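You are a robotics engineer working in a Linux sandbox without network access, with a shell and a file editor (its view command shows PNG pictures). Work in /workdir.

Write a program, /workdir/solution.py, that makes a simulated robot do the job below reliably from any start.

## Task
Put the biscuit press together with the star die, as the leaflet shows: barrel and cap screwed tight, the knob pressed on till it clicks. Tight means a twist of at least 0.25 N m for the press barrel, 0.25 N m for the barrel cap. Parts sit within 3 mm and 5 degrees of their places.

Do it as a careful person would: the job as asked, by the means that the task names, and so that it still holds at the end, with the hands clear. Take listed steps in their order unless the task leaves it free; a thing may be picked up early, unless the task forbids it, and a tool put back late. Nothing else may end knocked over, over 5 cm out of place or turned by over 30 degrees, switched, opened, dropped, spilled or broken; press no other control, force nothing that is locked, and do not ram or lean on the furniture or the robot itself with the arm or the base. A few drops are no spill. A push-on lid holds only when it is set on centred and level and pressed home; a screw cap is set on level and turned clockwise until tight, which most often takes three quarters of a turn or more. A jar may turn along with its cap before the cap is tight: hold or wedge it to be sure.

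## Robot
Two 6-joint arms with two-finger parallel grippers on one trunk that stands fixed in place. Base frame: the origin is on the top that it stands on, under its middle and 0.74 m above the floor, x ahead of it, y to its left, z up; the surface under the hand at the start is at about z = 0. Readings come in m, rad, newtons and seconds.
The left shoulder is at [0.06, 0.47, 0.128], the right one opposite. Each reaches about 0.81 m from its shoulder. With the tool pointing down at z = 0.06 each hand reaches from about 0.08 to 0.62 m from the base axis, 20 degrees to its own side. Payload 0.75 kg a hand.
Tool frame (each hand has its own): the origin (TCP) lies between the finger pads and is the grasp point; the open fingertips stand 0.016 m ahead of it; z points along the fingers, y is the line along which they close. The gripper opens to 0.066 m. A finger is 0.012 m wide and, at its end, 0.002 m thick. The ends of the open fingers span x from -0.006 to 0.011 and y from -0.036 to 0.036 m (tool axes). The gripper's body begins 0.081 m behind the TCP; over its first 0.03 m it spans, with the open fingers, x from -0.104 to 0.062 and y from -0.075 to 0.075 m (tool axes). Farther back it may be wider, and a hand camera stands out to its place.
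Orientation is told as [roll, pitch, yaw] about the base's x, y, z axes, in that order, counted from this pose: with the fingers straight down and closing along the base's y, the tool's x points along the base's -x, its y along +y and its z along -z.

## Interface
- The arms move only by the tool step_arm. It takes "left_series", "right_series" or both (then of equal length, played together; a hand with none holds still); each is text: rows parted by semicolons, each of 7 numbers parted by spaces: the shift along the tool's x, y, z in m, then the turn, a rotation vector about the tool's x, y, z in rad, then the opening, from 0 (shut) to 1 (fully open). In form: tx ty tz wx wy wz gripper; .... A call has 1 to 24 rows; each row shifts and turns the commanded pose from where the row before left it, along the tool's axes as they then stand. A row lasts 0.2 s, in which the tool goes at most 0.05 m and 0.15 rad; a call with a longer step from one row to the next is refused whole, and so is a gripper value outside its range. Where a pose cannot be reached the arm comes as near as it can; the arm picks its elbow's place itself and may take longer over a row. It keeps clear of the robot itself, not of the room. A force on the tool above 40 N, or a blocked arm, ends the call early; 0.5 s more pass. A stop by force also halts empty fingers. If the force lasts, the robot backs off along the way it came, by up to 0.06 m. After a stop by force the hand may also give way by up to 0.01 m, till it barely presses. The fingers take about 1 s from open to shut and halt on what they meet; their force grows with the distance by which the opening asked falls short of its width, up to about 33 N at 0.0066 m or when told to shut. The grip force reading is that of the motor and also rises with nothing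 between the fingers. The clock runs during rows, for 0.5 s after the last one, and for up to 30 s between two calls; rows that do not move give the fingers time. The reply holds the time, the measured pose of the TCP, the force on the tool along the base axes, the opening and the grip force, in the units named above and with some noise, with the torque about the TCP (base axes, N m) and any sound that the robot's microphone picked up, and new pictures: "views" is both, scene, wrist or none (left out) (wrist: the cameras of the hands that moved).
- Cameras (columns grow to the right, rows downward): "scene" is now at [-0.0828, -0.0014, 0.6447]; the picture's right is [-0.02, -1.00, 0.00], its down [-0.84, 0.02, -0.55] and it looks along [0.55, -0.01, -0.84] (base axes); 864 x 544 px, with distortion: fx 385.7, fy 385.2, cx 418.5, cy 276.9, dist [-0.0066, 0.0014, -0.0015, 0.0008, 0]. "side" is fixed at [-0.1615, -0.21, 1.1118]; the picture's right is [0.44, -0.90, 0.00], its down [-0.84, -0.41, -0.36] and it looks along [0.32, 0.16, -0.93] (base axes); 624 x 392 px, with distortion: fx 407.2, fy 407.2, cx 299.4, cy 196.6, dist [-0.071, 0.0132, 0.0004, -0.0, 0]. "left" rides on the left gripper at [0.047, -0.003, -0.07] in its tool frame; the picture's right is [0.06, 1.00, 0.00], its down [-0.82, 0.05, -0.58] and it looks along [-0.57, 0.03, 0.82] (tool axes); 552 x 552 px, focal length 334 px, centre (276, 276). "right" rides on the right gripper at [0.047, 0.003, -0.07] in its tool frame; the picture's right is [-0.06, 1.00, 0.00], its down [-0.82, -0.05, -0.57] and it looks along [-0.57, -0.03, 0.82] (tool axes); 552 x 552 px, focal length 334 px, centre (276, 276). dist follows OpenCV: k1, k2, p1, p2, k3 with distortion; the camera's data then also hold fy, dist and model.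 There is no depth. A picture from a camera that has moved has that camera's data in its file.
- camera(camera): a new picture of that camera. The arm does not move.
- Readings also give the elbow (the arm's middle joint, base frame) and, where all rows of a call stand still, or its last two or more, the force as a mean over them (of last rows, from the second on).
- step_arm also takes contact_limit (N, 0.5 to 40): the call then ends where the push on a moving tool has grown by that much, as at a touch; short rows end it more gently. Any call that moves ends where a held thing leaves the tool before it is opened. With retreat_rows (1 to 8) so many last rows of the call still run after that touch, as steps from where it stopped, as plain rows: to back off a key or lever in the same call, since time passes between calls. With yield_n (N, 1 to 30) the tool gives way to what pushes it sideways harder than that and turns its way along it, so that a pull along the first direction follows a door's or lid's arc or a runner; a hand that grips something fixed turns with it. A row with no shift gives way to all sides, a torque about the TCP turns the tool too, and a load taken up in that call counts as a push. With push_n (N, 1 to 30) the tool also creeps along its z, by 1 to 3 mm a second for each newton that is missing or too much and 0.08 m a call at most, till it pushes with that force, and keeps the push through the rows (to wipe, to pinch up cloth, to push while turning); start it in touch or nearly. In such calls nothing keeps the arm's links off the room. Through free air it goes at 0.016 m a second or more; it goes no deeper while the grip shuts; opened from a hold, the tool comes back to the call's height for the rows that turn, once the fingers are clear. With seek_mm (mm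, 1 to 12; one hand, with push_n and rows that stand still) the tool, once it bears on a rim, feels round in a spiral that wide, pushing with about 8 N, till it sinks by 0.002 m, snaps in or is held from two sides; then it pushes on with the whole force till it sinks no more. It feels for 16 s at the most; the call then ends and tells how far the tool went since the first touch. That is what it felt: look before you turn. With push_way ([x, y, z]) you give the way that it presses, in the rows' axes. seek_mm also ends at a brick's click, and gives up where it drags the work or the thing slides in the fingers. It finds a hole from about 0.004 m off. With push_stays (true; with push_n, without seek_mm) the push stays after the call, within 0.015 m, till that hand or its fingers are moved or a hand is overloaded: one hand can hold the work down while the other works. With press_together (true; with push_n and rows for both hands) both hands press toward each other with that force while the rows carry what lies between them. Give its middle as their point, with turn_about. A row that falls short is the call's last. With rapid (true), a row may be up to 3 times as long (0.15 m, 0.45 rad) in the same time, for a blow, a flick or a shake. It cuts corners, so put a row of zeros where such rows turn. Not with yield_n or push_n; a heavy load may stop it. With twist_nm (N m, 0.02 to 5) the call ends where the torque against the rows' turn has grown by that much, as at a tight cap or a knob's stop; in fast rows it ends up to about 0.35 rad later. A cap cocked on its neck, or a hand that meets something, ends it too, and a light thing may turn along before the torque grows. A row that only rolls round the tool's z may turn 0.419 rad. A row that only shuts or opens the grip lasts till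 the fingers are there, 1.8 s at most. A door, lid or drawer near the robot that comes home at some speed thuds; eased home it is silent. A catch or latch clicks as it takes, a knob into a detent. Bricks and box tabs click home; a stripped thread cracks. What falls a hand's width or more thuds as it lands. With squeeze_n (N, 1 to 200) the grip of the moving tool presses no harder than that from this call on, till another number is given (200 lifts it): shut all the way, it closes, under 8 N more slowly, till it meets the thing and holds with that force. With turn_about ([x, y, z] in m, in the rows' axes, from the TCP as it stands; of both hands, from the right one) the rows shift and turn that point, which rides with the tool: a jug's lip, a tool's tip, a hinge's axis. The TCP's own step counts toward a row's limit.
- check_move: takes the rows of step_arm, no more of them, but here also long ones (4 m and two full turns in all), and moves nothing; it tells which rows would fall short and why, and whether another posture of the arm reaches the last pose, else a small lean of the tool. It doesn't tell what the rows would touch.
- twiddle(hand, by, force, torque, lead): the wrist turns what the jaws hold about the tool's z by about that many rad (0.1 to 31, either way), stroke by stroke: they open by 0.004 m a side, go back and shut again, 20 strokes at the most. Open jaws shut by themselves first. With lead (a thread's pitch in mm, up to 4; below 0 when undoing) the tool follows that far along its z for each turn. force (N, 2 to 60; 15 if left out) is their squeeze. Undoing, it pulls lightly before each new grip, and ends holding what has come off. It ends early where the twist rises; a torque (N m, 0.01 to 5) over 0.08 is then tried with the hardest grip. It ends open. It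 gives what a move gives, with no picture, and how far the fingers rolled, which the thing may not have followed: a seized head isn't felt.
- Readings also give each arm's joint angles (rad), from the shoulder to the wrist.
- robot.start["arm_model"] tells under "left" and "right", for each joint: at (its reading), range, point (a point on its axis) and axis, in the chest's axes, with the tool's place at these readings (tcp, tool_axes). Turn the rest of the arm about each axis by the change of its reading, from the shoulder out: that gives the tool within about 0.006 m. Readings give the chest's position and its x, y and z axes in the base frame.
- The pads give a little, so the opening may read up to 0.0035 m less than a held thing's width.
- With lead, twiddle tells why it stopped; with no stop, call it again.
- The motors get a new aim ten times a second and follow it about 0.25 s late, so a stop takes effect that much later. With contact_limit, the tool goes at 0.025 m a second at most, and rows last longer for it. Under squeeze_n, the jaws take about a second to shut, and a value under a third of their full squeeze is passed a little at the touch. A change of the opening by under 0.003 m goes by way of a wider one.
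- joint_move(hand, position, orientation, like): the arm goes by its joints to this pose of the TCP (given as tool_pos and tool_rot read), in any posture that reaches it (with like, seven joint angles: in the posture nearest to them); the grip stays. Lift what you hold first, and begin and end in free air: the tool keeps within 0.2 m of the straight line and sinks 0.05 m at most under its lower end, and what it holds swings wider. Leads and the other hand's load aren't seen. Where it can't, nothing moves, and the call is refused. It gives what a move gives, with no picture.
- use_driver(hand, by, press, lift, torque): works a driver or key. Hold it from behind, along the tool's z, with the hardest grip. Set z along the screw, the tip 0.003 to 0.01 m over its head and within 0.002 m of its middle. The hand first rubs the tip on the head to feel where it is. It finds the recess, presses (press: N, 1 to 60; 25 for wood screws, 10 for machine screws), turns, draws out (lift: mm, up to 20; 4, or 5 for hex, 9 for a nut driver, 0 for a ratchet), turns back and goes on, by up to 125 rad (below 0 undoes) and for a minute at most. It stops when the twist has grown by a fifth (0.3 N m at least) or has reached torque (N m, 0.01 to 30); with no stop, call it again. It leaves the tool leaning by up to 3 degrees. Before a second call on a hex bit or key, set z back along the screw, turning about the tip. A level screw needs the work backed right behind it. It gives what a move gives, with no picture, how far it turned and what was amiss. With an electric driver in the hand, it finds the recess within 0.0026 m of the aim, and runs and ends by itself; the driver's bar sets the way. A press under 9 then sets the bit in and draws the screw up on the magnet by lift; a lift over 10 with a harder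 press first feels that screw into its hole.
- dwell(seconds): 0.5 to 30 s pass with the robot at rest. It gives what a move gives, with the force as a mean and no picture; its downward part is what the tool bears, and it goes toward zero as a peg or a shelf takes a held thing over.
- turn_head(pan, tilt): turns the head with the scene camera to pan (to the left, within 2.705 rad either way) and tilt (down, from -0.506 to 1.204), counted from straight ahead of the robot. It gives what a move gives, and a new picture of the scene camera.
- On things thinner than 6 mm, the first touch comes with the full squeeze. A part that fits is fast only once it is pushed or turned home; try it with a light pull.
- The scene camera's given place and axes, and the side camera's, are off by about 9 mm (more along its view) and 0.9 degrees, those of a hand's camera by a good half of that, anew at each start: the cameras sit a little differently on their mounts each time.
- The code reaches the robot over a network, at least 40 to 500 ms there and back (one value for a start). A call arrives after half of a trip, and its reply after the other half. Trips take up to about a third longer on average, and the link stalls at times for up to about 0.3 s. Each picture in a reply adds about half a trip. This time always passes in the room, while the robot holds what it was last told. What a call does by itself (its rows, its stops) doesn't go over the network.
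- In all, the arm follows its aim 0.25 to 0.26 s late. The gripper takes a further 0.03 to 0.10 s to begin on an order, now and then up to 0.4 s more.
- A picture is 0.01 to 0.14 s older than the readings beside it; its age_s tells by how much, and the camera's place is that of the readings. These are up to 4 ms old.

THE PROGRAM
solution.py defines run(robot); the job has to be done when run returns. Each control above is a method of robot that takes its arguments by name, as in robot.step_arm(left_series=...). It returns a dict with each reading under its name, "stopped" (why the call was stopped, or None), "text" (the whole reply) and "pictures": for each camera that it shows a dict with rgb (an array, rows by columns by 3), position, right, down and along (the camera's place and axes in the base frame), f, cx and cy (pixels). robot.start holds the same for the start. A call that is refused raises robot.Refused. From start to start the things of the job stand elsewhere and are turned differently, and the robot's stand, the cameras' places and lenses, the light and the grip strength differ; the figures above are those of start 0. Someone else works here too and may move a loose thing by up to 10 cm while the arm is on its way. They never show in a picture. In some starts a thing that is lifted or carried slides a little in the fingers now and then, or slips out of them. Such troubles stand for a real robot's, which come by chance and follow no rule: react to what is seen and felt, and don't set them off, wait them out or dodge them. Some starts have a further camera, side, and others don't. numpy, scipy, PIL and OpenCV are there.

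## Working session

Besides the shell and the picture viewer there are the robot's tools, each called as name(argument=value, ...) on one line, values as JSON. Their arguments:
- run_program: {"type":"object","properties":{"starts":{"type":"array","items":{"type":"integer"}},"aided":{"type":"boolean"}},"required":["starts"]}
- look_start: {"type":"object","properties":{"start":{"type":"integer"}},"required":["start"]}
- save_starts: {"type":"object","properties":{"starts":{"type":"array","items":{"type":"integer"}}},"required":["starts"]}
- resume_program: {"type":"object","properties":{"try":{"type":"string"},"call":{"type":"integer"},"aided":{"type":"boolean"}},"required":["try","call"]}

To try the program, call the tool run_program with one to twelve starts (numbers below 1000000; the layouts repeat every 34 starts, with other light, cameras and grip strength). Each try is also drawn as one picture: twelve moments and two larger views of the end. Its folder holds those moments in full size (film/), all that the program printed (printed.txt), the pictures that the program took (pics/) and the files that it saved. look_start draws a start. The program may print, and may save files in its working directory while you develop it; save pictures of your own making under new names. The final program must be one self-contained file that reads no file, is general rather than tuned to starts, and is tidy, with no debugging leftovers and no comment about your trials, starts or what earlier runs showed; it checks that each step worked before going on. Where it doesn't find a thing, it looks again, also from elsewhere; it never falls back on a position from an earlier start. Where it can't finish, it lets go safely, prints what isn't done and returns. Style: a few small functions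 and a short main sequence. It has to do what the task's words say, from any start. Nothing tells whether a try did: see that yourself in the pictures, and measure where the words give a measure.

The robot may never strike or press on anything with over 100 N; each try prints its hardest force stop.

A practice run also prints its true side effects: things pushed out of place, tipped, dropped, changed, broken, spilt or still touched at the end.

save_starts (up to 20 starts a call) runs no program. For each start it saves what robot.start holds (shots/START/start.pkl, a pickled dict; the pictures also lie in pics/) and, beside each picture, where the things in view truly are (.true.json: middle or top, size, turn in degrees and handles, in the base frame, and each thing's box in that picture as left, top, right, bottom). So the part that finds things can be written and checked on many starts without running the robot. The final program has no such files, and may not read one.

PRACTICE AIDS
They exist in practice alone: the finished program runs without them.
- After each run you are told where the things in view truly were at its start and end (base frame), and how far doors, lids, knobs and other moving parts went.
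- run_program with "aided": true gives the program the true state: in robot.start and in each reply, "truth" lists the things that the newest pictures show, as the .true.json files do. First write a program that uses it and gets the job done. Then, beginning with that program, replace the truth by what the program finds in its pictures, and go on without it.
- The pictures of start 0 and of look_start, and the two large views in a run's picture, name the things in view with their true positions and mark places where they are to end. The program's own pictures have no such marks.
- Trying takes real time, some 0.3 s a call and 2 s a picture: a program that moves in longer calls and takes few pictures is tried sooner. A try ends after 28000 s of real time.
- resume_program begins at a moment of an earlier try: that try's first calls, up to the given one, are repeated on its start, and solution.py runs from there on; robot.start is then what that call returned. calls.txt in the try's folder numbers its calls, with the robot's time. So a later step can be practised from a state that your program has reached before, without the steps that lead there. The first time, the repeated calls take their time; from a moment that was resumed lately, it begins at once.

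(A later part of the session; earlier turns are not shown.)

View /workdir/v/a.png

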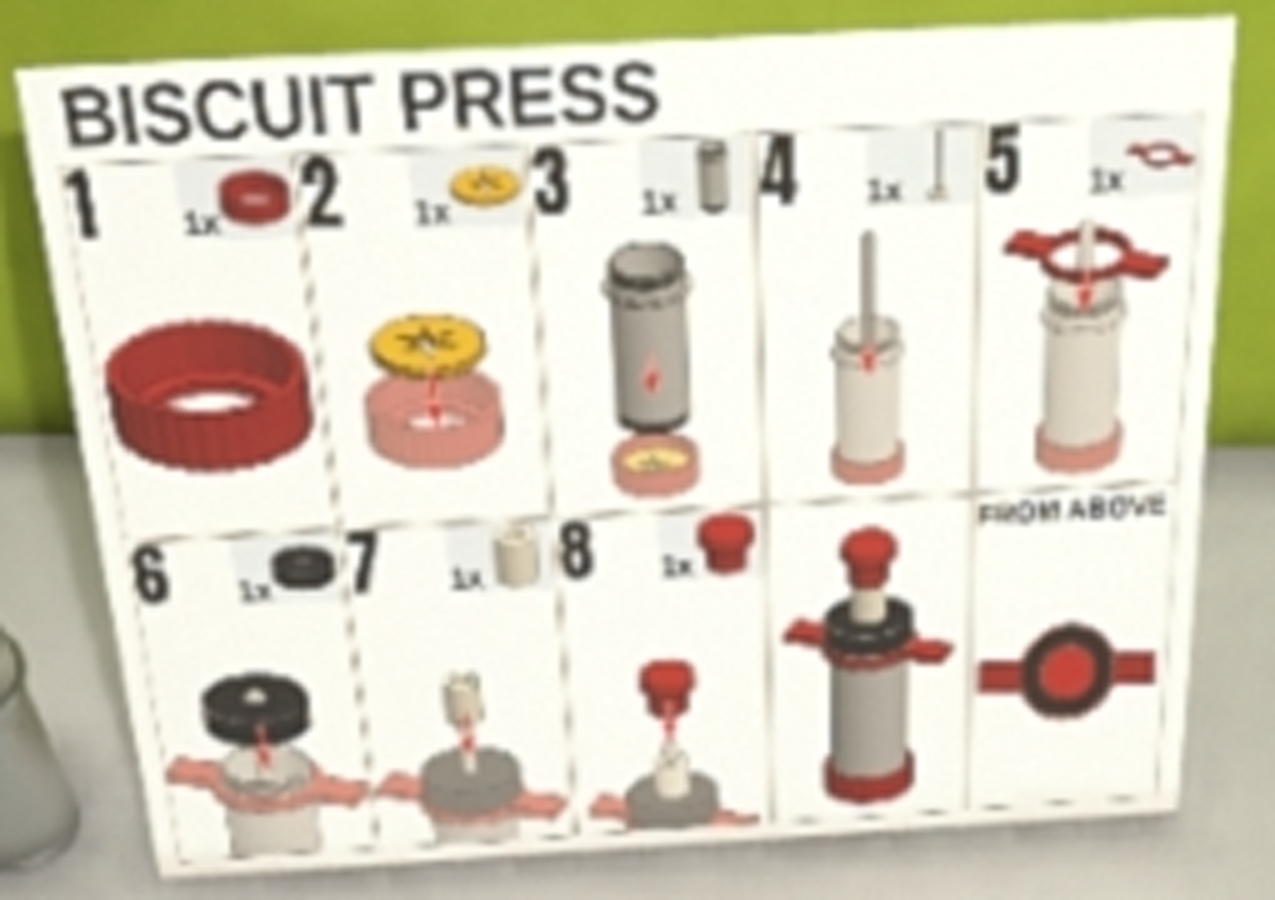

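View /workdir/v/m0.png

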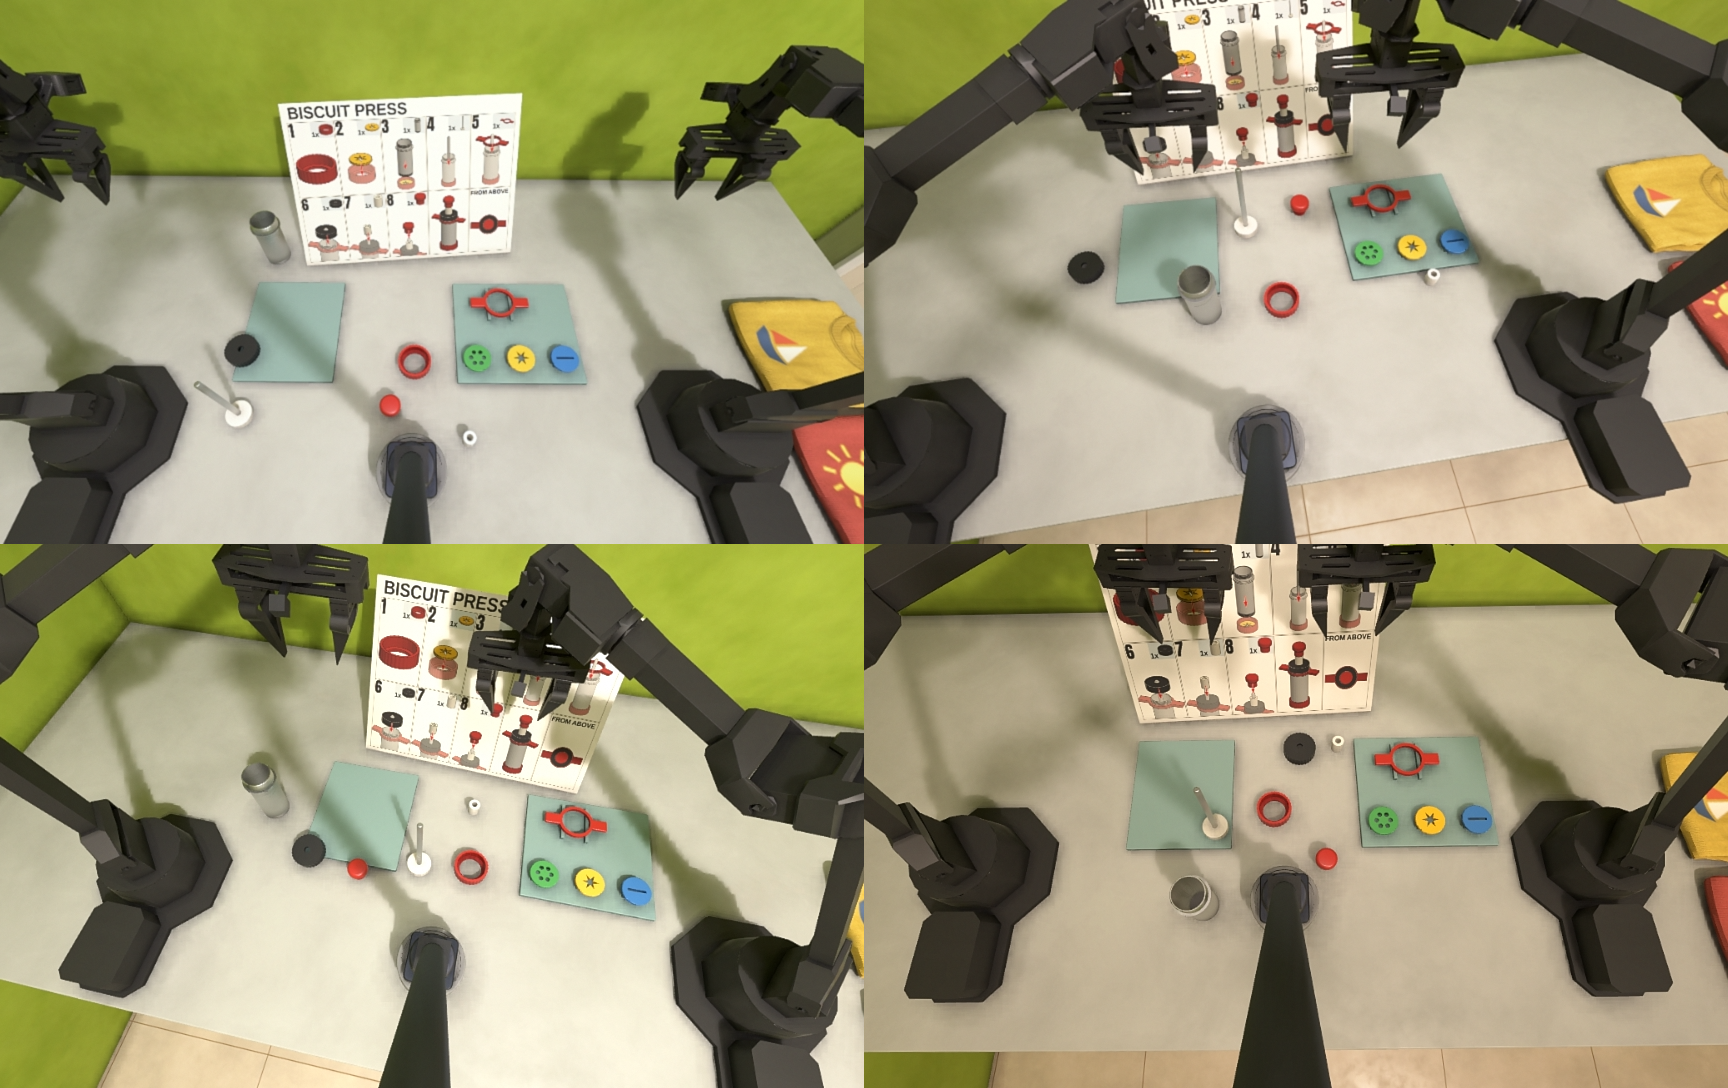

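View /workdir/v/m4.png

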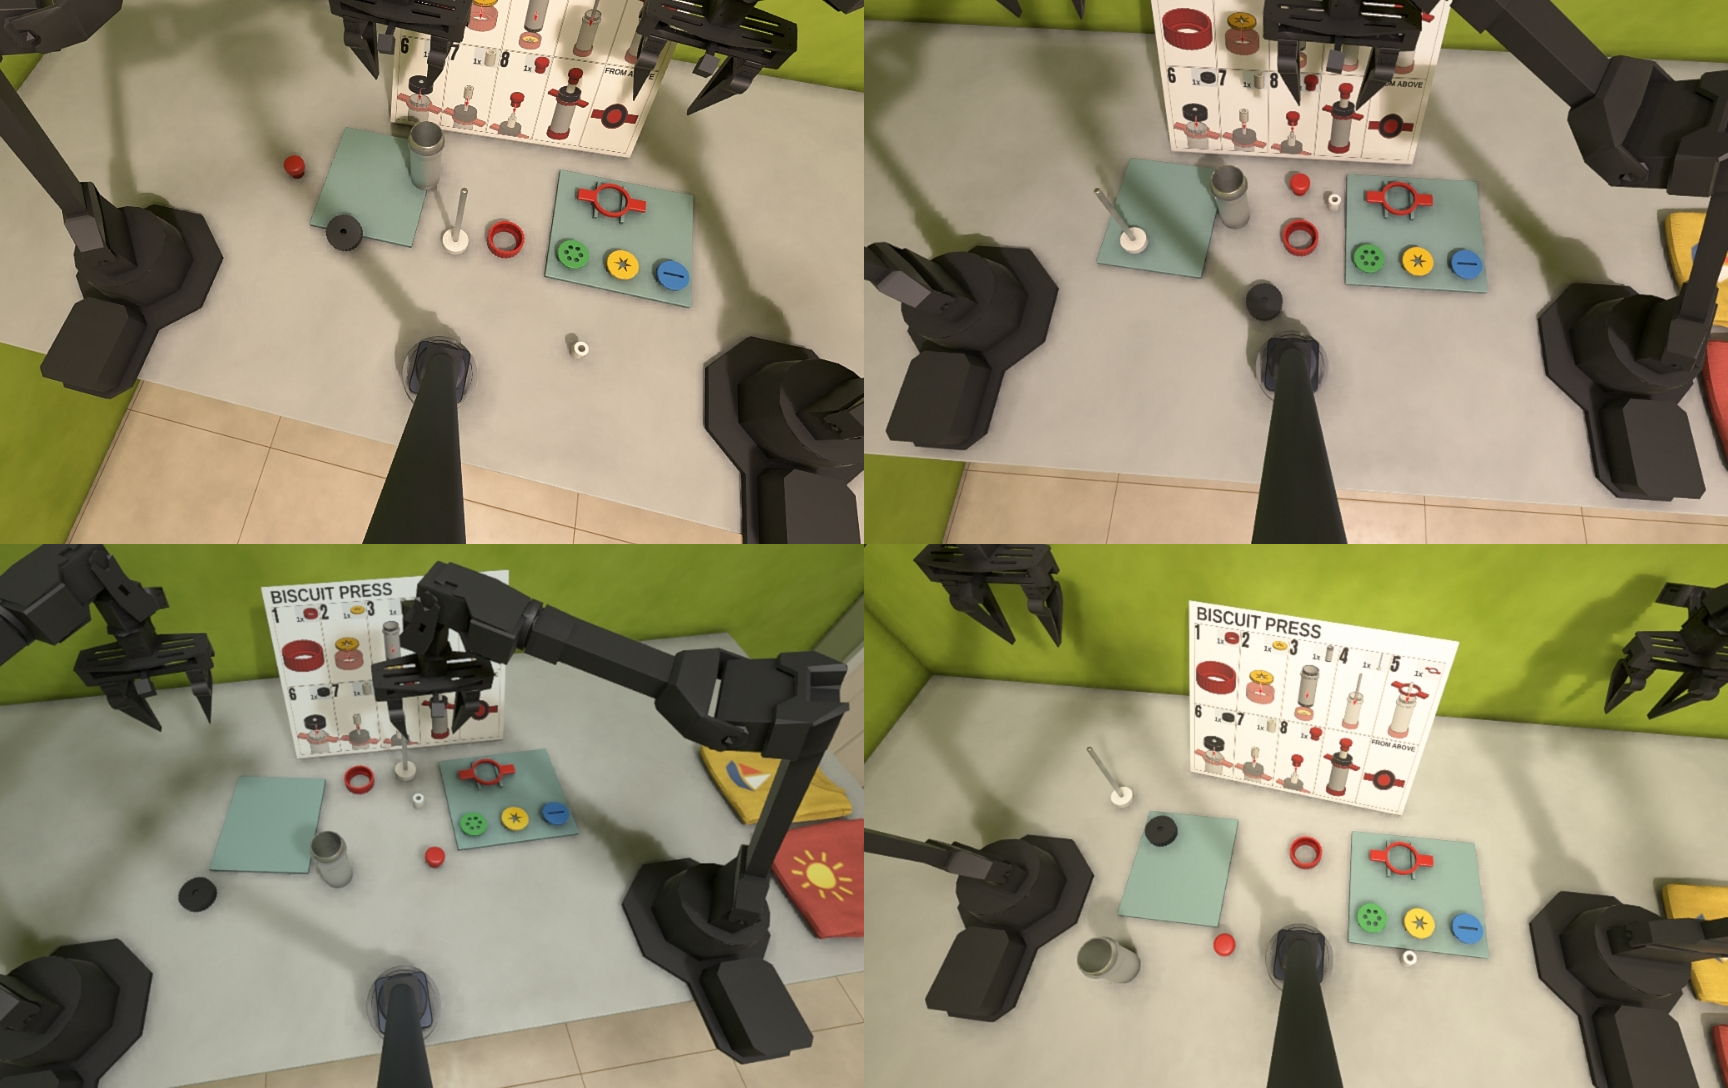

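View /workdir/v/m8.png

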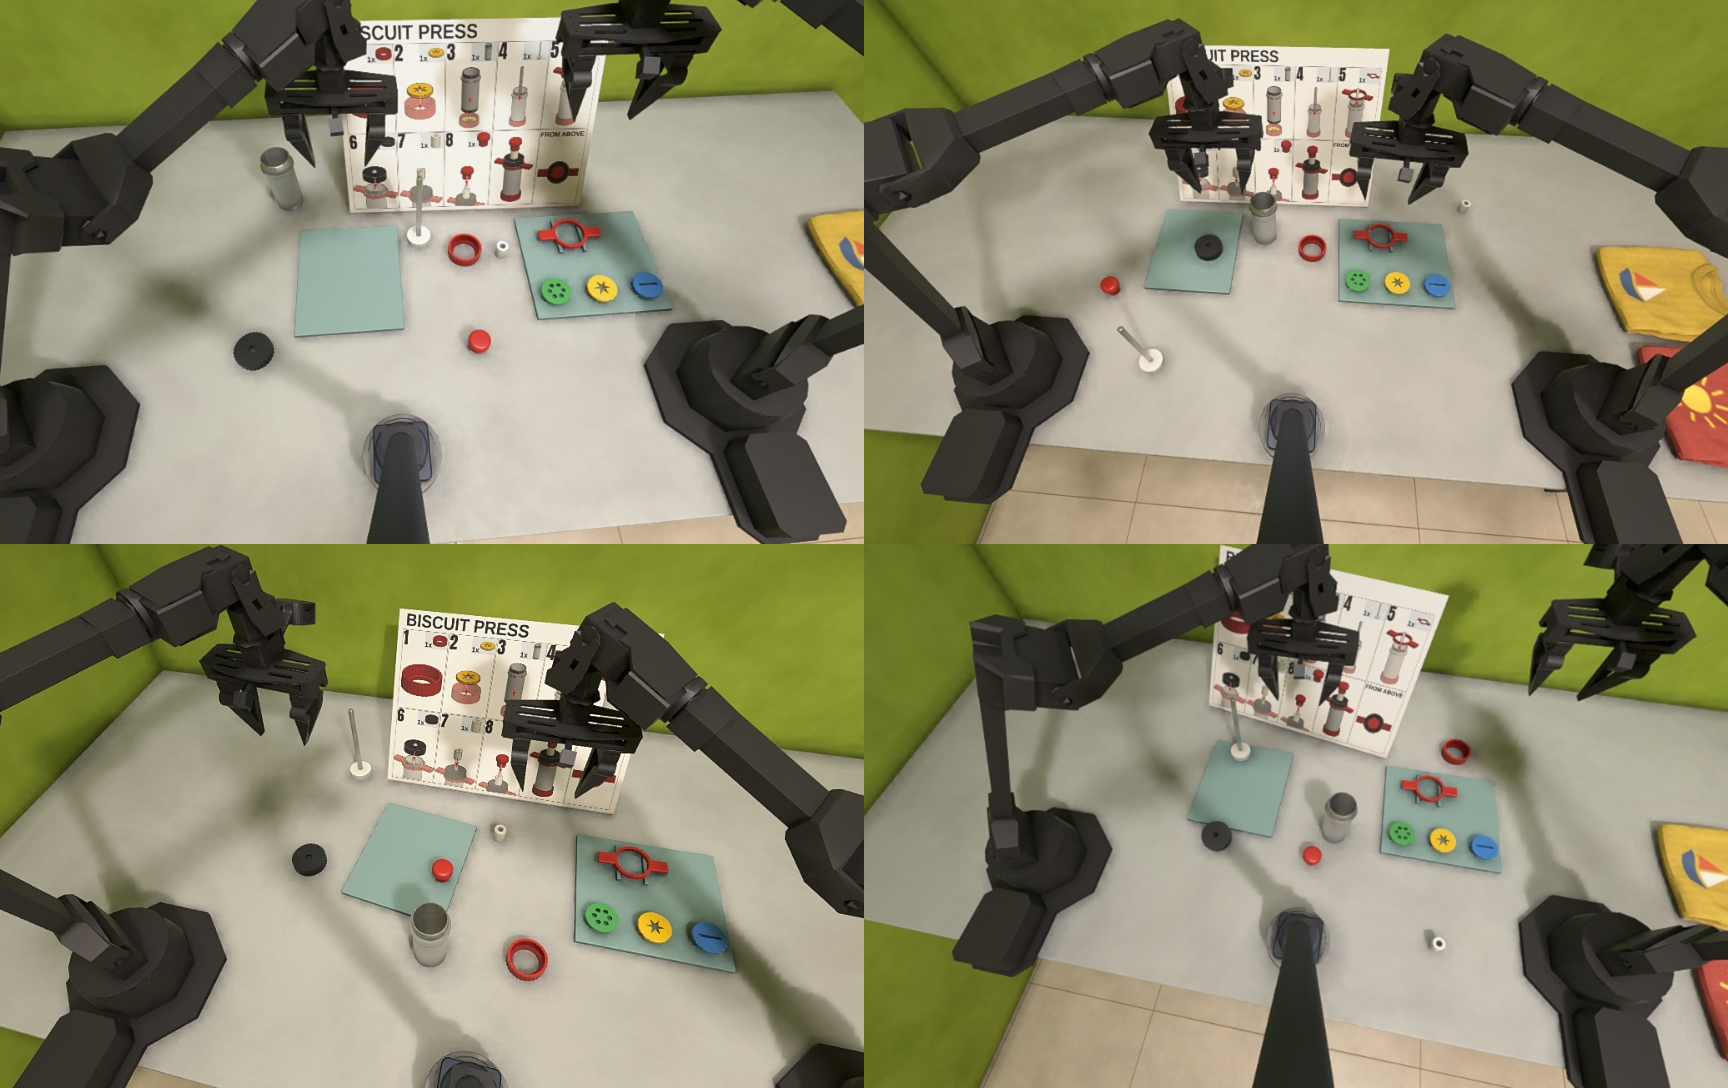

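```bash
cd /workdir; python3 - <<'E'
import json,glob,pickle
names=['die ring','star die','finger grip','press barrel','plunger','barrel cap','stop sleeve','plunger knob','barrel board','press leaflet']
print(names)
for i in range(20):
    T={}
    for f in glob.glob(f'/workdir/shots/{i}/pics/*.true.json'):
        for t in json.load(open(f))['things']: T[t['name']]=t
    d=pickle.load(open(f'shots/{i}/start.pkl','rb'))
    s=''
    for n in names:
        if n in T:
            t=T[n]; s+='%4d,%4d,%2d%s|'%(t['centre'][0]*1000,t['centre'][1]*1000,t['foot_top_z'][0]*1000, ('t%d'%t['tilt'] if t['tilt'] else '')+('y%d'%t['yaw'] if n in('finger grip','press leaflet') else ''))
        else: s+='  none |'
    print(i,s, 'side' in d['pictures'])
    #print('    ',d['left_tool_pos'],d['right_tool_pos'],d['head pan, tilt'],d['pictures']['scene']['position'],d['pictures']['scene']['f'], set(T)-set(names))
for i in range(20):
    d=pickle.load(open(f'shots/{i}/start.pkl','rb'))
    print('    ',d['left_tool_pos'],d['right_tool_pos'],d['head pan, tilt'],d['pictures']['scene']['position'],d['pictures']['scene']['f'],d['pictures']['left']['f'],d['arm_model']['left']['point'][1],d['chest position'])
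E
```

```text
['die ring', 'star die', 'finger grip', 'press barrel', 'plunger', 'barrel cap', 'stop sleeve', 'plunger knob', 'barrel board', 'press leaflet']
0  174,  -3, 0| 178,-185,16| 288,-160,16y-90| 408, 281, 0|  84, 276, 0| 189, 296, 8|  48, -88, 0|  96,  35, 0| 238, 220, 0|  none | True
1  219, -52, 0| 278,-285,16| 388,-260,16y-90| 220,  70, 0| 371, -11, 0| 329, 266, 0| 220,-303, 0| 398,-112, 0| 351, 127, 0| 603, -26, 0y-89| True
2  169, -39, 0| 178,-235,16| 288,-210,16y-90| 218, 332, 0| 158,  49, 0| 141, 240,-2t13| 285, -28, 0| 124, 147, 0| 238, 170, 0| 467, -11, 0y-93| True
3  154,  15, 0| 128,-235,16| 238,-210,16y-90|  -1, 125, 0| 122, 110, 8| 267, -29, 0| 273, -95, 0|  65, -66, 0| 188, 170, 0| 431,  54, 0y-87| True
4  233, -56, 0| 228,-235,16| 338,-210,16y-90| 316,  93, 8| 213,  20, 0| 183, 192,-1t15|  83,-186, 0| 280, 308, 0| 288, 170, 0| 526, -24, 0y-87| True
5  210,  -2, 0| 178,-185,16| 288,-160,16y-90| 247, 108, 0| 185, 260, 8| 100,  47, 0| 276, -54, 0| 305,   4, 0| 240, 225, 0| 462,  22, 0y-90| True
6  414,  33, 0| 278,-235,16| 388,-210,16y-90| 223,  84, 0| 423, -57, 0| 219, 313, 0| 344, -71, 0| 224, -81, 0| 345, 199, 0| 579, -59, 0y-92| True
7  184,   5, 0|  78,-185,16| 188,-160,16y-90| -39, 268, 0| 260, 365, 0| 194, 268, 8|  22,-167, 0|   9, 117, 0| 138, 220, 0| 404,  29, 0y-98| True
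8  325,-127, 0| 228,-335,16| 338,-310,16y-90| 464, 179, 0| 360, -51, 0| 168, 213, 0| 318,-189, 0| 153,-125, 0| 288,  70, 0| 512,-145, 0y-92| True
9  354, -20, 0| 278,-185,16| 388,-160,16y-90| 385,  81, 0|  94, 251, 0| 335, 191, 8| 486,-348, 0| 231, 364, 0| 338, 220, 0| 567,  73, 0y-88| True
10  193, -58, 0| 278,-235,16| 388,-210,16y-90| 179,  80, 0| 506, 288, 0| 289, 310, 0| 407,   6, 0| 304,  86, 8| 331, 142, 0| 593,  22, 0y-90| True
11  450,-269, 0| 228,-235,16| 338,-210,16y-90| 216, -36, 0| 359, 182, 8| 160, 180,-2t9|  39,-225, 0| 152,  -1, 0| 284, 161, 0| 539,  65, 0y-100| True
12  373,-101, 0| 278,-285,16| 388,-260,16y-90| 278, 124, 8| 194,  21, 0| 227, 261, 0| 467,-392, 0| 171,-181, 0| 338, 120, 0| 575, -48, 0y-84| True
13  298, -71, 0| 178,-285,16| 288,-260,16y-90|  47, 142, 0| 103,-130, 0| 245, 281, 0| 224,-418,-4t90| 130,  17,-11t72| 238, 120, 0| 489, -76, 0y-81| True
14  239,  34, 0| 178,-185,16| 288,-160,16y-90| 298, 357,-10t88|  74, 252, 0| 143,  36, 0| 362,-272,-4t90|  94, 145, 0| 238, 211, 0| 480,  31, 0y-89| True
15  359,  53, 0| 228,-235,16| 338,-210,16y-90| 265, 319, 0| 125,  88, 0| 201, -21, 0| 414,-297, 0| 330, -25, 0| 296, 198, 0| 533, -15, 0y-91| True
16  296,  -7, 0| 228,-185,16| 338,-160,16y-90| 440, 365, 0| 174,   2, 0|  82, 230, 0| 364,-331, 0| 285, 103,-8t101| 293, 215, 0| 545,  36, 0y-100| True
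17  268, -24, 0| 274,-286,16| 382,-253,16y-86| 366, 282, 0| 387, -86, 0| 111, 153, 0| 311,-134, 0| 393,  36, 8| 338, 120, 0| 570, -22, 0y-89| True
18  508, 268, 0| 278,-285,16| 388,-260,16y-90| 205, -84, 0| 143, 135, 0| 259, 278, 0| 165,-278, 0| 293, -11, 0| 338, 120, 0|  none | True
19  295,   3, 0| 228,-235,16| 338,-210,16y-90| 317, 329, 0|  64, 260,-23t96| 178, 129,-1t12| 282,-293, 8| 453, 279, 0| 288, 182, 0| 539, -68, 0y-81| True
     [0.3426, 0.4929, 0.2378] [0.3959, -0.4696, 0.2046] [-0.019, 0.991] [-0.0828 -0.0014  0.6447] 385.7 333.5 [0.06, 0.47, 0.0] [0.0, -0.0, 0.1281]
     [0.3445, 0.0834, 0.2132] [0.3053, -0.1796, 0.2559] [-0.157, 1.054] [-0.0884 -0.0114  0.6401] 432.0 333.5 [0.06, 0.47, 0.0] [-0.0002, -0.0001, 0.128]
     [0.2866, 0.2094, 0.3189] [0.3491, -0.0579, 0.2127] [0.199, 1.096] [-0.0922  0.0137  0.6371] 397.9 333.5 [0.06, 0.47, 0.0] [0.0, 0.0001, 0.1279]
     [0.3305, 0.1273, 0.2141] [0.3396, -0.0996, 0.2142] [0.0, 1.216] [-0.1009 -0.      0.6293] 405.0 333.5 [0.06, 0.47, 0.0] [-0.0, 0.0002, 0.1278]
     [0.3281, 0.1332, 0.214] [0.3691, -0.1979, 0.2152] [0.237, 1.178] [-0.0993  0.0147  0.6316] 437.9 333.5 [0.06, 0.47, 0.0] [0.0001, 0.0001, 0.128]
     [0.3143, 0.2763, 0.3192] [0.2896, -0.0195, 0.2385] [0.077, 1.201] [-0.0996  0.0047  0.6303] 427.6 333.5 [0.06, 0.47, 0.0] [0.0001, 0.0001, 0.1279]
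     [0.3864, 0.2539, 0.2366] [0.3406, -0.0969, 0.2133] [-0.147, 1.009] [-0.0849 -0.0112  0.6433] 419.5 333.5 [0.06, 0.47, 0.0] [-0.0001, 0.0001, 0.1279]
     [0.338, 0.4086, 0.3015] [0.3956, -0.4701, 0.2042] [0.126, 1.066] [-0.0891  0.009   0.639 ] 388.5 333.5 [0.06, 0.47, 0.0] [0.0002, 0.0, 0.1279]
     [0.3512, 0.0467, 0.2131] [0.3249, -0.264, 0.294] [-0.098, 1.042] [-0.087  -0.0071  0.6408] 442.6 333.5 [0.06, 0.47, 0.0] [0.0001, -0.0001, 0.1281]
     [0.3264, 0.1365, 0.2149] [0.3285, -0.1323, 0.2139] [0.075, 1.052] [-0.0876  0.0054  0.6401] 375.1 333.5 [0.06, 0.47, 0.0] [0.0, -0.0, 0.1281]
     [0.3453, 0.3205, 0.2446] [0.352, -0.042, 0.2122] [0.223, 0.901] [-0.0786  0.0184  0.6521] 454.1 333.5 [0.06, 0.47, 0.0] [0.0001, 0.0, 0.1281]
     [0.348, 0.0669, 0.2129] [0.3606, -0.3005, 0.2754] [0.18, 1.107] [-0.0927  0.0122  0.6363] 360.0 333.5 [0.06, 0.47, 0.0] [0.0001, -0.0001, 0.128]
     [0.3518, 0.0435, 0.213] [0.3104, -0.1711, 0.2597] [0.075, 1.018] [-0.085   0.0056  0.6426] 343.9 333.5 [0.06, 0.47, 0.0] [-0.0, -0.0, 0.1282]
     [0.3526, 0.0368, 0.2124] [0.3051, -0.287, 0.3124] [-0.105, 1.201] [-0.0998 -0.0064  0.6303] 396.0 333.5 [0.06, 0.47, 0.0] [-0.0002, 0.0001, 0.1281]
     [0.2987, 0.1914, 0.295] [0.2686, -0.1103, 0.2133] [0.361, 1.07] [-0.0933  0.0252  0.6388] 368.1 333.5 [0.06, 0.47, 0.0] [-0.0001, -0.0001, 0.1279]
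     [0.3384, 0.1057, 0.2135] [0.3628, -0.2074, 0.2142] [0.086, 1.072] [-0.0891  0.006   0.6387] 448.4 333.5 [0.06, 0.47, 0.0] [-0.0002, 0.0, 0.1281]
     [0.3285, 0.1327, 0.2141] [0.3161, -0.1607, 0.215] [0.148, 0.892] [-0.0769  0.0124  0.6527] 359.4 333.5 [0.06, 0.47, 0.0] [-0.0001, -0.0001, 0.1279]
     [0.3362, 0.1123, 0.2137] [0.3665, -0.2018, 0.2143] [0.033, 1.091] [-0.0904  0.0024  0.6374] 407.5 333.5 [0.06, 0.47, 0.0] [-0.0001, 0.0, 0.128]
     [0.3075, 0.284, 0.304] [0.3959, -0.4698, 0.2043] [0.077, 0.956] [-0.0805  0.0062  0.6475] 465.6 333.5 [0.06, 0.47, 0.0] [0.0, -0.0001, 0.1281]
     [0.2993, 0.1908, 0.2689] [0.2793, -0.0795, 0.2527] [0.377, 1.021] [-0.0904  0.0276  0.6424] 383.9 333.5 [0.06, 0.47, 0.0] [-0.0001, -0.0001, 0.128]
```

View /workdir/v/m12.png

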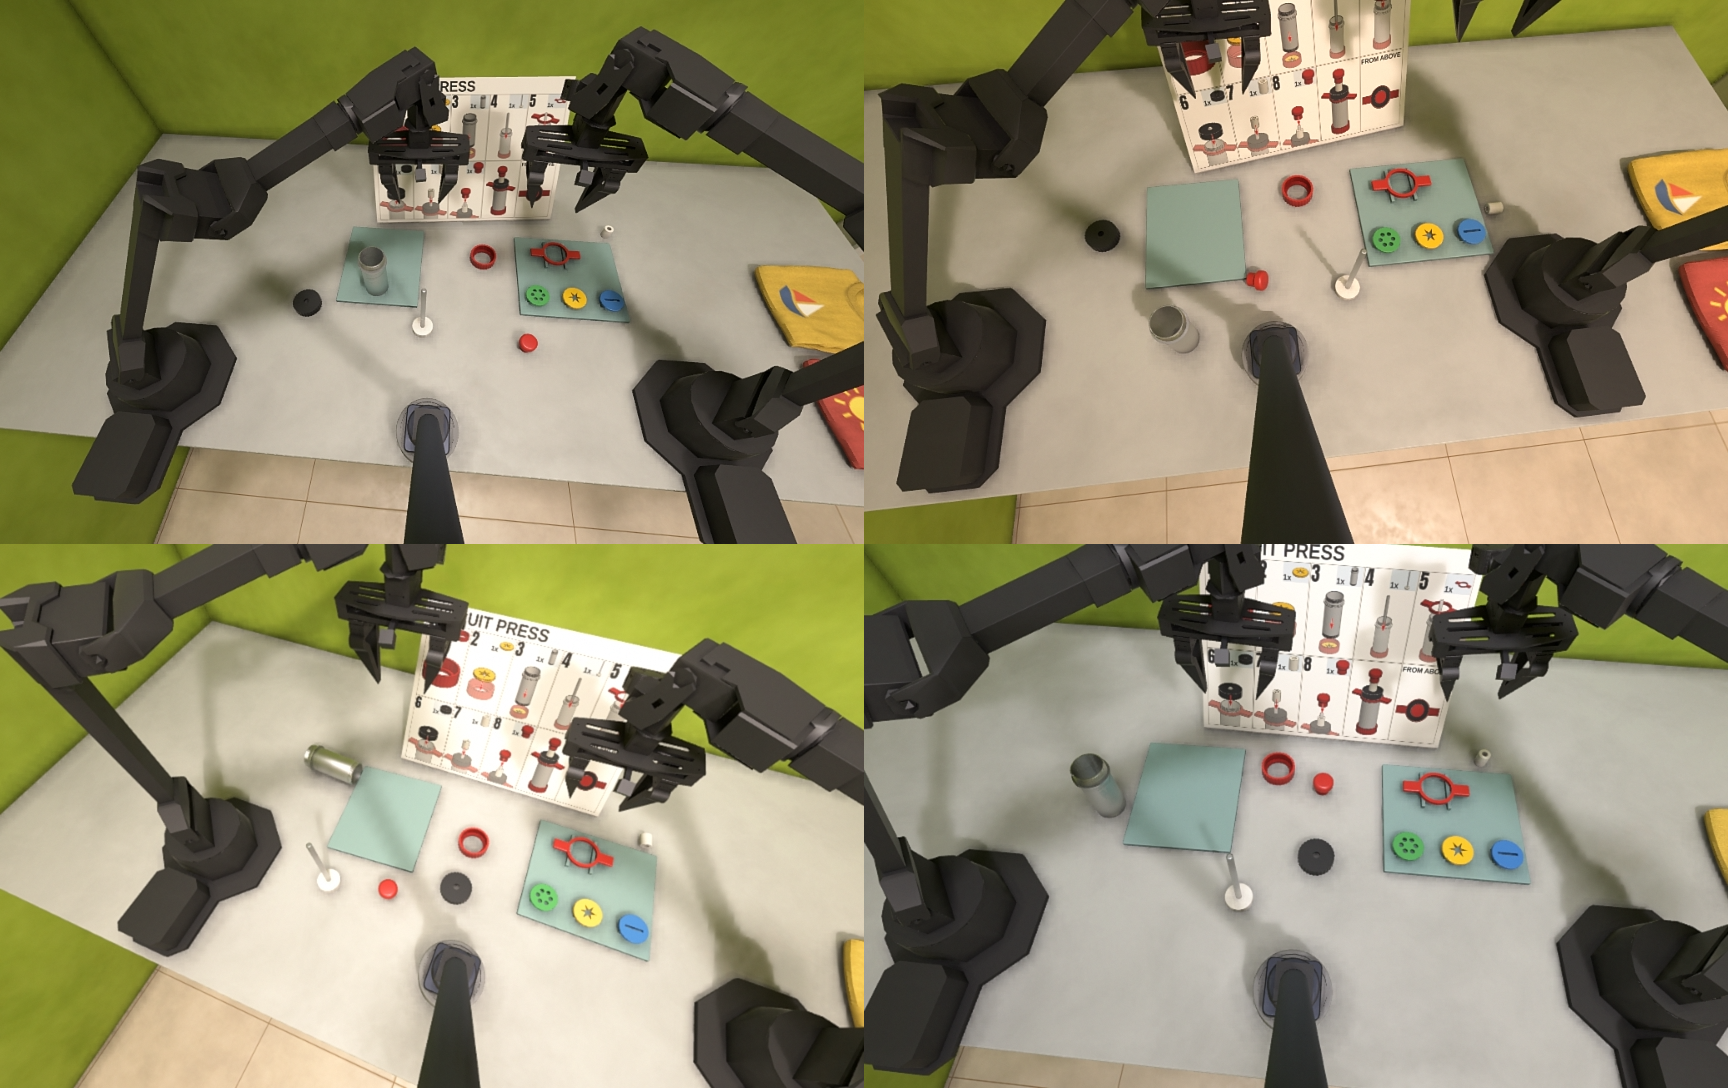

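View /workdir/v/m16.png

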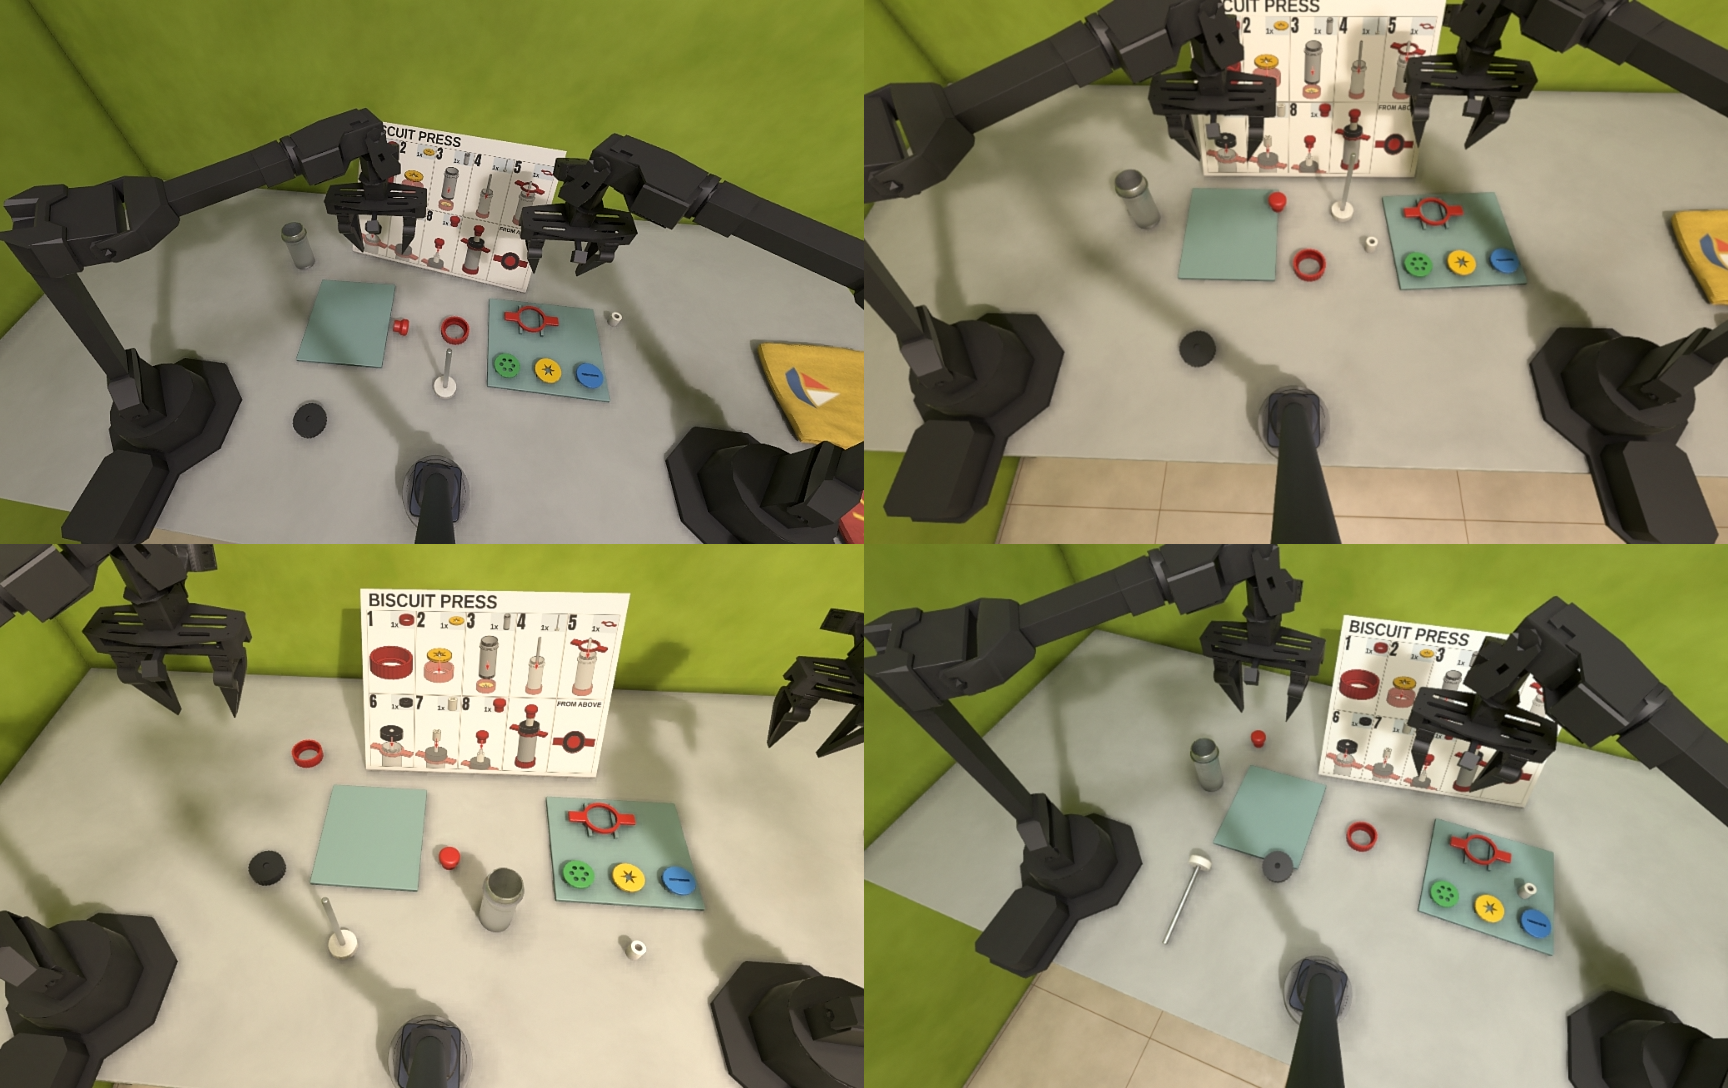

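save_starts(starts=[20,21,22,23,24,25,26,27,28,29,30,31,32,33,34,35,36,47,48,53])

```text
shots/20: start.pkl, pics/000_scene.true.json, pics/000_right.true.json, pics/000_left.true.json, pics/000_side.true.json
shots/21: start.pkl, pics/000_scene.true.json, pics/000_right.true.json, pics/000_left.true.json, pics/000_side.true.json
shots/22: start.pkl, pics/000_scene.true.json, pics/000_right.true.json, pics/000_left.true.json, pics/000_side.true.json
shots/23: start.pkl, pics/000_scene.true.json, pics/000_right.true.json, pics/000_left.true.json, pics/000_side.true.json
shots/24: start.pkl, pics/000_scene.true.json, pics/000_right.true.json, pics/000_left.true.json, pics/000_side.true.json
shots/25: start.pkl, pics/000_scene.true.json, pics/000_right.true.json, pics/000_left.true.json, pics/000_side.true.json
shots/26: start.pkl, pics/000_scene.true.json, pics/000_right.true.json, pics/000_left.true.json, pics/000_side.true.json
shots/27: start.pkl, pics/000_scene.true.json, pics/000_right.true.json, pics/000_left.true.json, pics/000_side.true.json
shots/28: start.pkl, pics/000_scene.true.json, pics/000_right.true.json, pics/000_left.true.json, pics/000_side.true.json
shots/29: start.pkl, pics/000_scene.true.json, pics/000_right.true.json, pics/000_left.true.json, pics/000_side.true.json
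shots/30: start.pkl, pics/000_scene.true.json, pics/000_right.true.json, pics/000_left.true.json, pics/000_side.true.json
shots/31: start.pkl, pics/000_scene.true.json, pics/000_right.true.json, pics/000_left.true.json, pics/000_side.true.json
shots/32: start.pkl, pics/000_scene.true.json, pics/000_right.true.json, pics/000_left.true.json, pics/000_side.true.json
shots/33: start.pkl, pics/000_scene.true.json, pics/000_right.true.json, pics/000_left.true.json, pics/000_side.true.json
shots/34: start.pkl, pics/000_scene.true.json, pics/000_right.true.json, pics/000_left.true.json, pics/000_side.true.json
shots/35: start.pkl, pics/000_scene.true.json, pics/000_right.true.json, pics/000_left.true.json, pics/000_side.true.json
shots/36: start.pkl, pics/000_scene.true.json, pics/000_right.true.json, pics/000_left.true.json, pics/000_side.true.json
shots/47: start.pkl, pics/000_scene.true.json, pics/000_right.true.json, pics/000_left.true.json, pics/000_side.true.json
shots/48: start.pkl, pics/000_scene.true.json, pics/000_right.true.json, pics/000_left.true.json, pics/000_side.true.json
shots/53: start.pkl, pics/000_scene.true.json, pics/000_right.true.json, pics/000_left.true.json, pics/000_side.true.json
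```

```bash
cd /workdir; cat > lay.py <<'E'
import json,glob,pickle,sys
names=['die ring','star die','press barrel','plunger','barrel cap','stop sleeve','plunger knob','barrel board','press leaflet']
def truth(i):
    T={}
    for f in glob.glob(f'/workdir/shots/{i}/pics/*.true.json'):
        for t in json.load(open(f))['things']: T[t['name']]=t
    return T
if __name__=='__main__':
  print(names)
  for i in map(int,sys.argv[1:]):
    T=truth(i)
    s=''
    for n in names:
        if n in T:
            t=T[n]; s+='%4d,%4d,%2d%s|'%(t['centre'][0]*1000,t['centre'][1]*1000,t['foot_top_z'][0]*1000, ('t%d'%t['tilt'] if t['tilt'] else '')+('y%d'%t['yaw'] if n in('press leaflet',) else ''))
        else: s+='  none |'
    print(i,s, T['finger grip']['yaw'], set(T)-set(names)-{'finger grip','ribbon die','flower die','die board'})
E
python3 lay.py 20 21 22 23 24 25 26 27 28 29 30 31 32 33 34 35 36 47 48 53
python3 -c "
import cv2, numpy as np
ims=[cv2.imread(f'shots/{i}/pics/000_scene.png') for i in range(20,36)]
a=[cv2.resize(i,(648,408),interpolation=cv2.INTER_AREA) for i in ims]
cv2.imwrite('v/m20.png',np.vstack([np.hstack(a[0:3]),np.hstack(a[3:6]),np.hstack(a[6:9])]))
cv2.imwrite('v/m29.png',np.vstack([np.hstack(a[9:12]),np.hstack(a[12:15])]))
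"
```

```text
['die ring', 'star die', 'press barrel', 'plunger', 'barrel cap', 'stop sleeve', 'plunger knob', 'barrel board', 'press leaflet']
20  227, -40, 0| 132,-285,16| 204,  52, 8|  98, -64, 0|  25, 196, 0| 244,-438, 0| 115,  49, 8|  none |  none | -88.0 set()
21  273, -94, 0| 178,-285,16| 115, -60, 0| 224,  61, 8| 299,   1, 0| 118,-324, 0| 170, 247, 0| 238, 120, 0| 501,-112, 0y-93| -90.0 set()
22  315,  74, 0| 276,-187,16| 218,  25, 0| 161, 173, 0| 499, 301, 0| 339,-267, 8| 389, -23, 0| 338, 220, 0| 574, -22, 0y-93| -89.0 set()
23  314,  54, 0| 228,-185,16| 116, 302, 0| 332, 427,-23t96| 165,  80, 0| 239, -15, 0| 346, 140, 8| 288, 220, 0| 540,  -5, 0y-91| -90.0 set()
24  217,  -6, 0| 228,-235,16| 260, 198, 8| 246, 307, 0| 363, -41, 0| 277, -78, 0| 297,  98, 8| 288, 170, 0| 534,  60, 0y-88| -90.0 set()
25  201,  64, 0| 278,-185,16| 476, 345,-15t88| 348, 182, 8| 232, 267,-3t15| 512,-266, 0| 437, 366, 0| 338, 220, 0| 592, 114, 0y-95| -90.0 set()
26  216,  12, 0| 128,-235,16| 111,   3, 0|   5,  91, 0| 195, 249, 8| 163, -61, 0| 195, 108, 8| 178, 183, 0| 442,   5, 0y-90| -90.0 set()
27  177, -86, 0| 230,-336,16| 278,-136, 0| 374, 211, 0| 268,  75, 8| 118,-240, 0| 257, -46, 0| 294,  75, 0| 539,-100, 0y-87| -91.0 set()
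28  320, -66, 0| 228,-235,16| 304, -10,-5t77| 207, -72, 0| 101, 217, 0| 275,-206, 8| 206, 330, 0| 288, 170, 0| 535, -55, 0y-85| -90.0 set()
29  170, -12, 0| 178,-185,16| 217,  43,-12t88| 194, 366, 0| 159, 219, 8| 234,-350, 0| 359, 348, 0| 238, 220, 0| 485,  29, 0y-95| -90.0 set()
30  178,-115, 0| 178,-285,16| 296, -41, 0| 184, -34, 0| 248, 263, 0|  88,-268, 0| 242, 163, 8| 237, 101, 0| 484,-112, 0y-95| -90.0 set()
31  168,  69, 0| 178,-185,16| 227, -24, 0| 250, 173, 8| 116, 281,-2t9|  82,-269, 0| 272, 249, 8| 238, 220, 0| 497,  23, 0y-92| -90.0 {'yellow t-shirt'}
32  316, -33, 0| 228,-235,16| 425, -14,-10t88| 234, -27, 0| 234, 316, 0| 179, -96, 0| 202, 156, 8| 288, 170, 0| 542, -31, 0y-89| -90.0 set()
33  372, -12, 0| 232,-189,16| 190, 342, 0| 204,  -9, 0|  90, 129, 0| 360,  77, 0| 461, 313, 0| 288, 220, 0| 523, -36, 0y-91| -89.0 set()
34  174,  -3, 0| 178,-185,16| 408, 281, 0|  84, 276, 0| 189, 296, 8|  48, -88, 0|  96,  35, 0| 238, 220, 0|  none | -90.0 {'yellow t-shirt'}
35  219, -52, 0| 278,-285,16| 220,  70, 0| 371, -11, 0| 329, 266, 0| 220,-303, 0| 398,-112, 0| 351, 127, 0| 603, -26, 0y-89| -90.0 set()
36  169, -39, 0| 178,-235,16| 218, 332, 0| 158,  49, 0| 141, 240,-2t13| 285, -28, 0| 124, 147, 0| 238, 170, 0| 467, -11, 0y-93| -90.0 set()
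47  299, -71, 0| 178,-285,16|  47, 142, 0| 103,-130, 0| 245, 281, 0| 224,-418,-4t90| 130,  17,-11t72| 238, 120, 0| 489, -75, 0y-81| -90.0 set()
48  239,  34, 0| 178,-185,16| 298, 357,-10t88|  74, 252, 0| 143,  37, 0| 362,-272,-4t90|  94, 145, 0| 238, 211, 0| 480,  31, 0y-89| -90.0 set()
53  295,   2, 0| 228,-235,16| 317, 329, 0|  64, 260,-23t96| 178, 129,-1t12| 282,-293, 8| 453, 279, 0| 288, 182, 0| 539, -68, 0y-81| -90.0 set()
```

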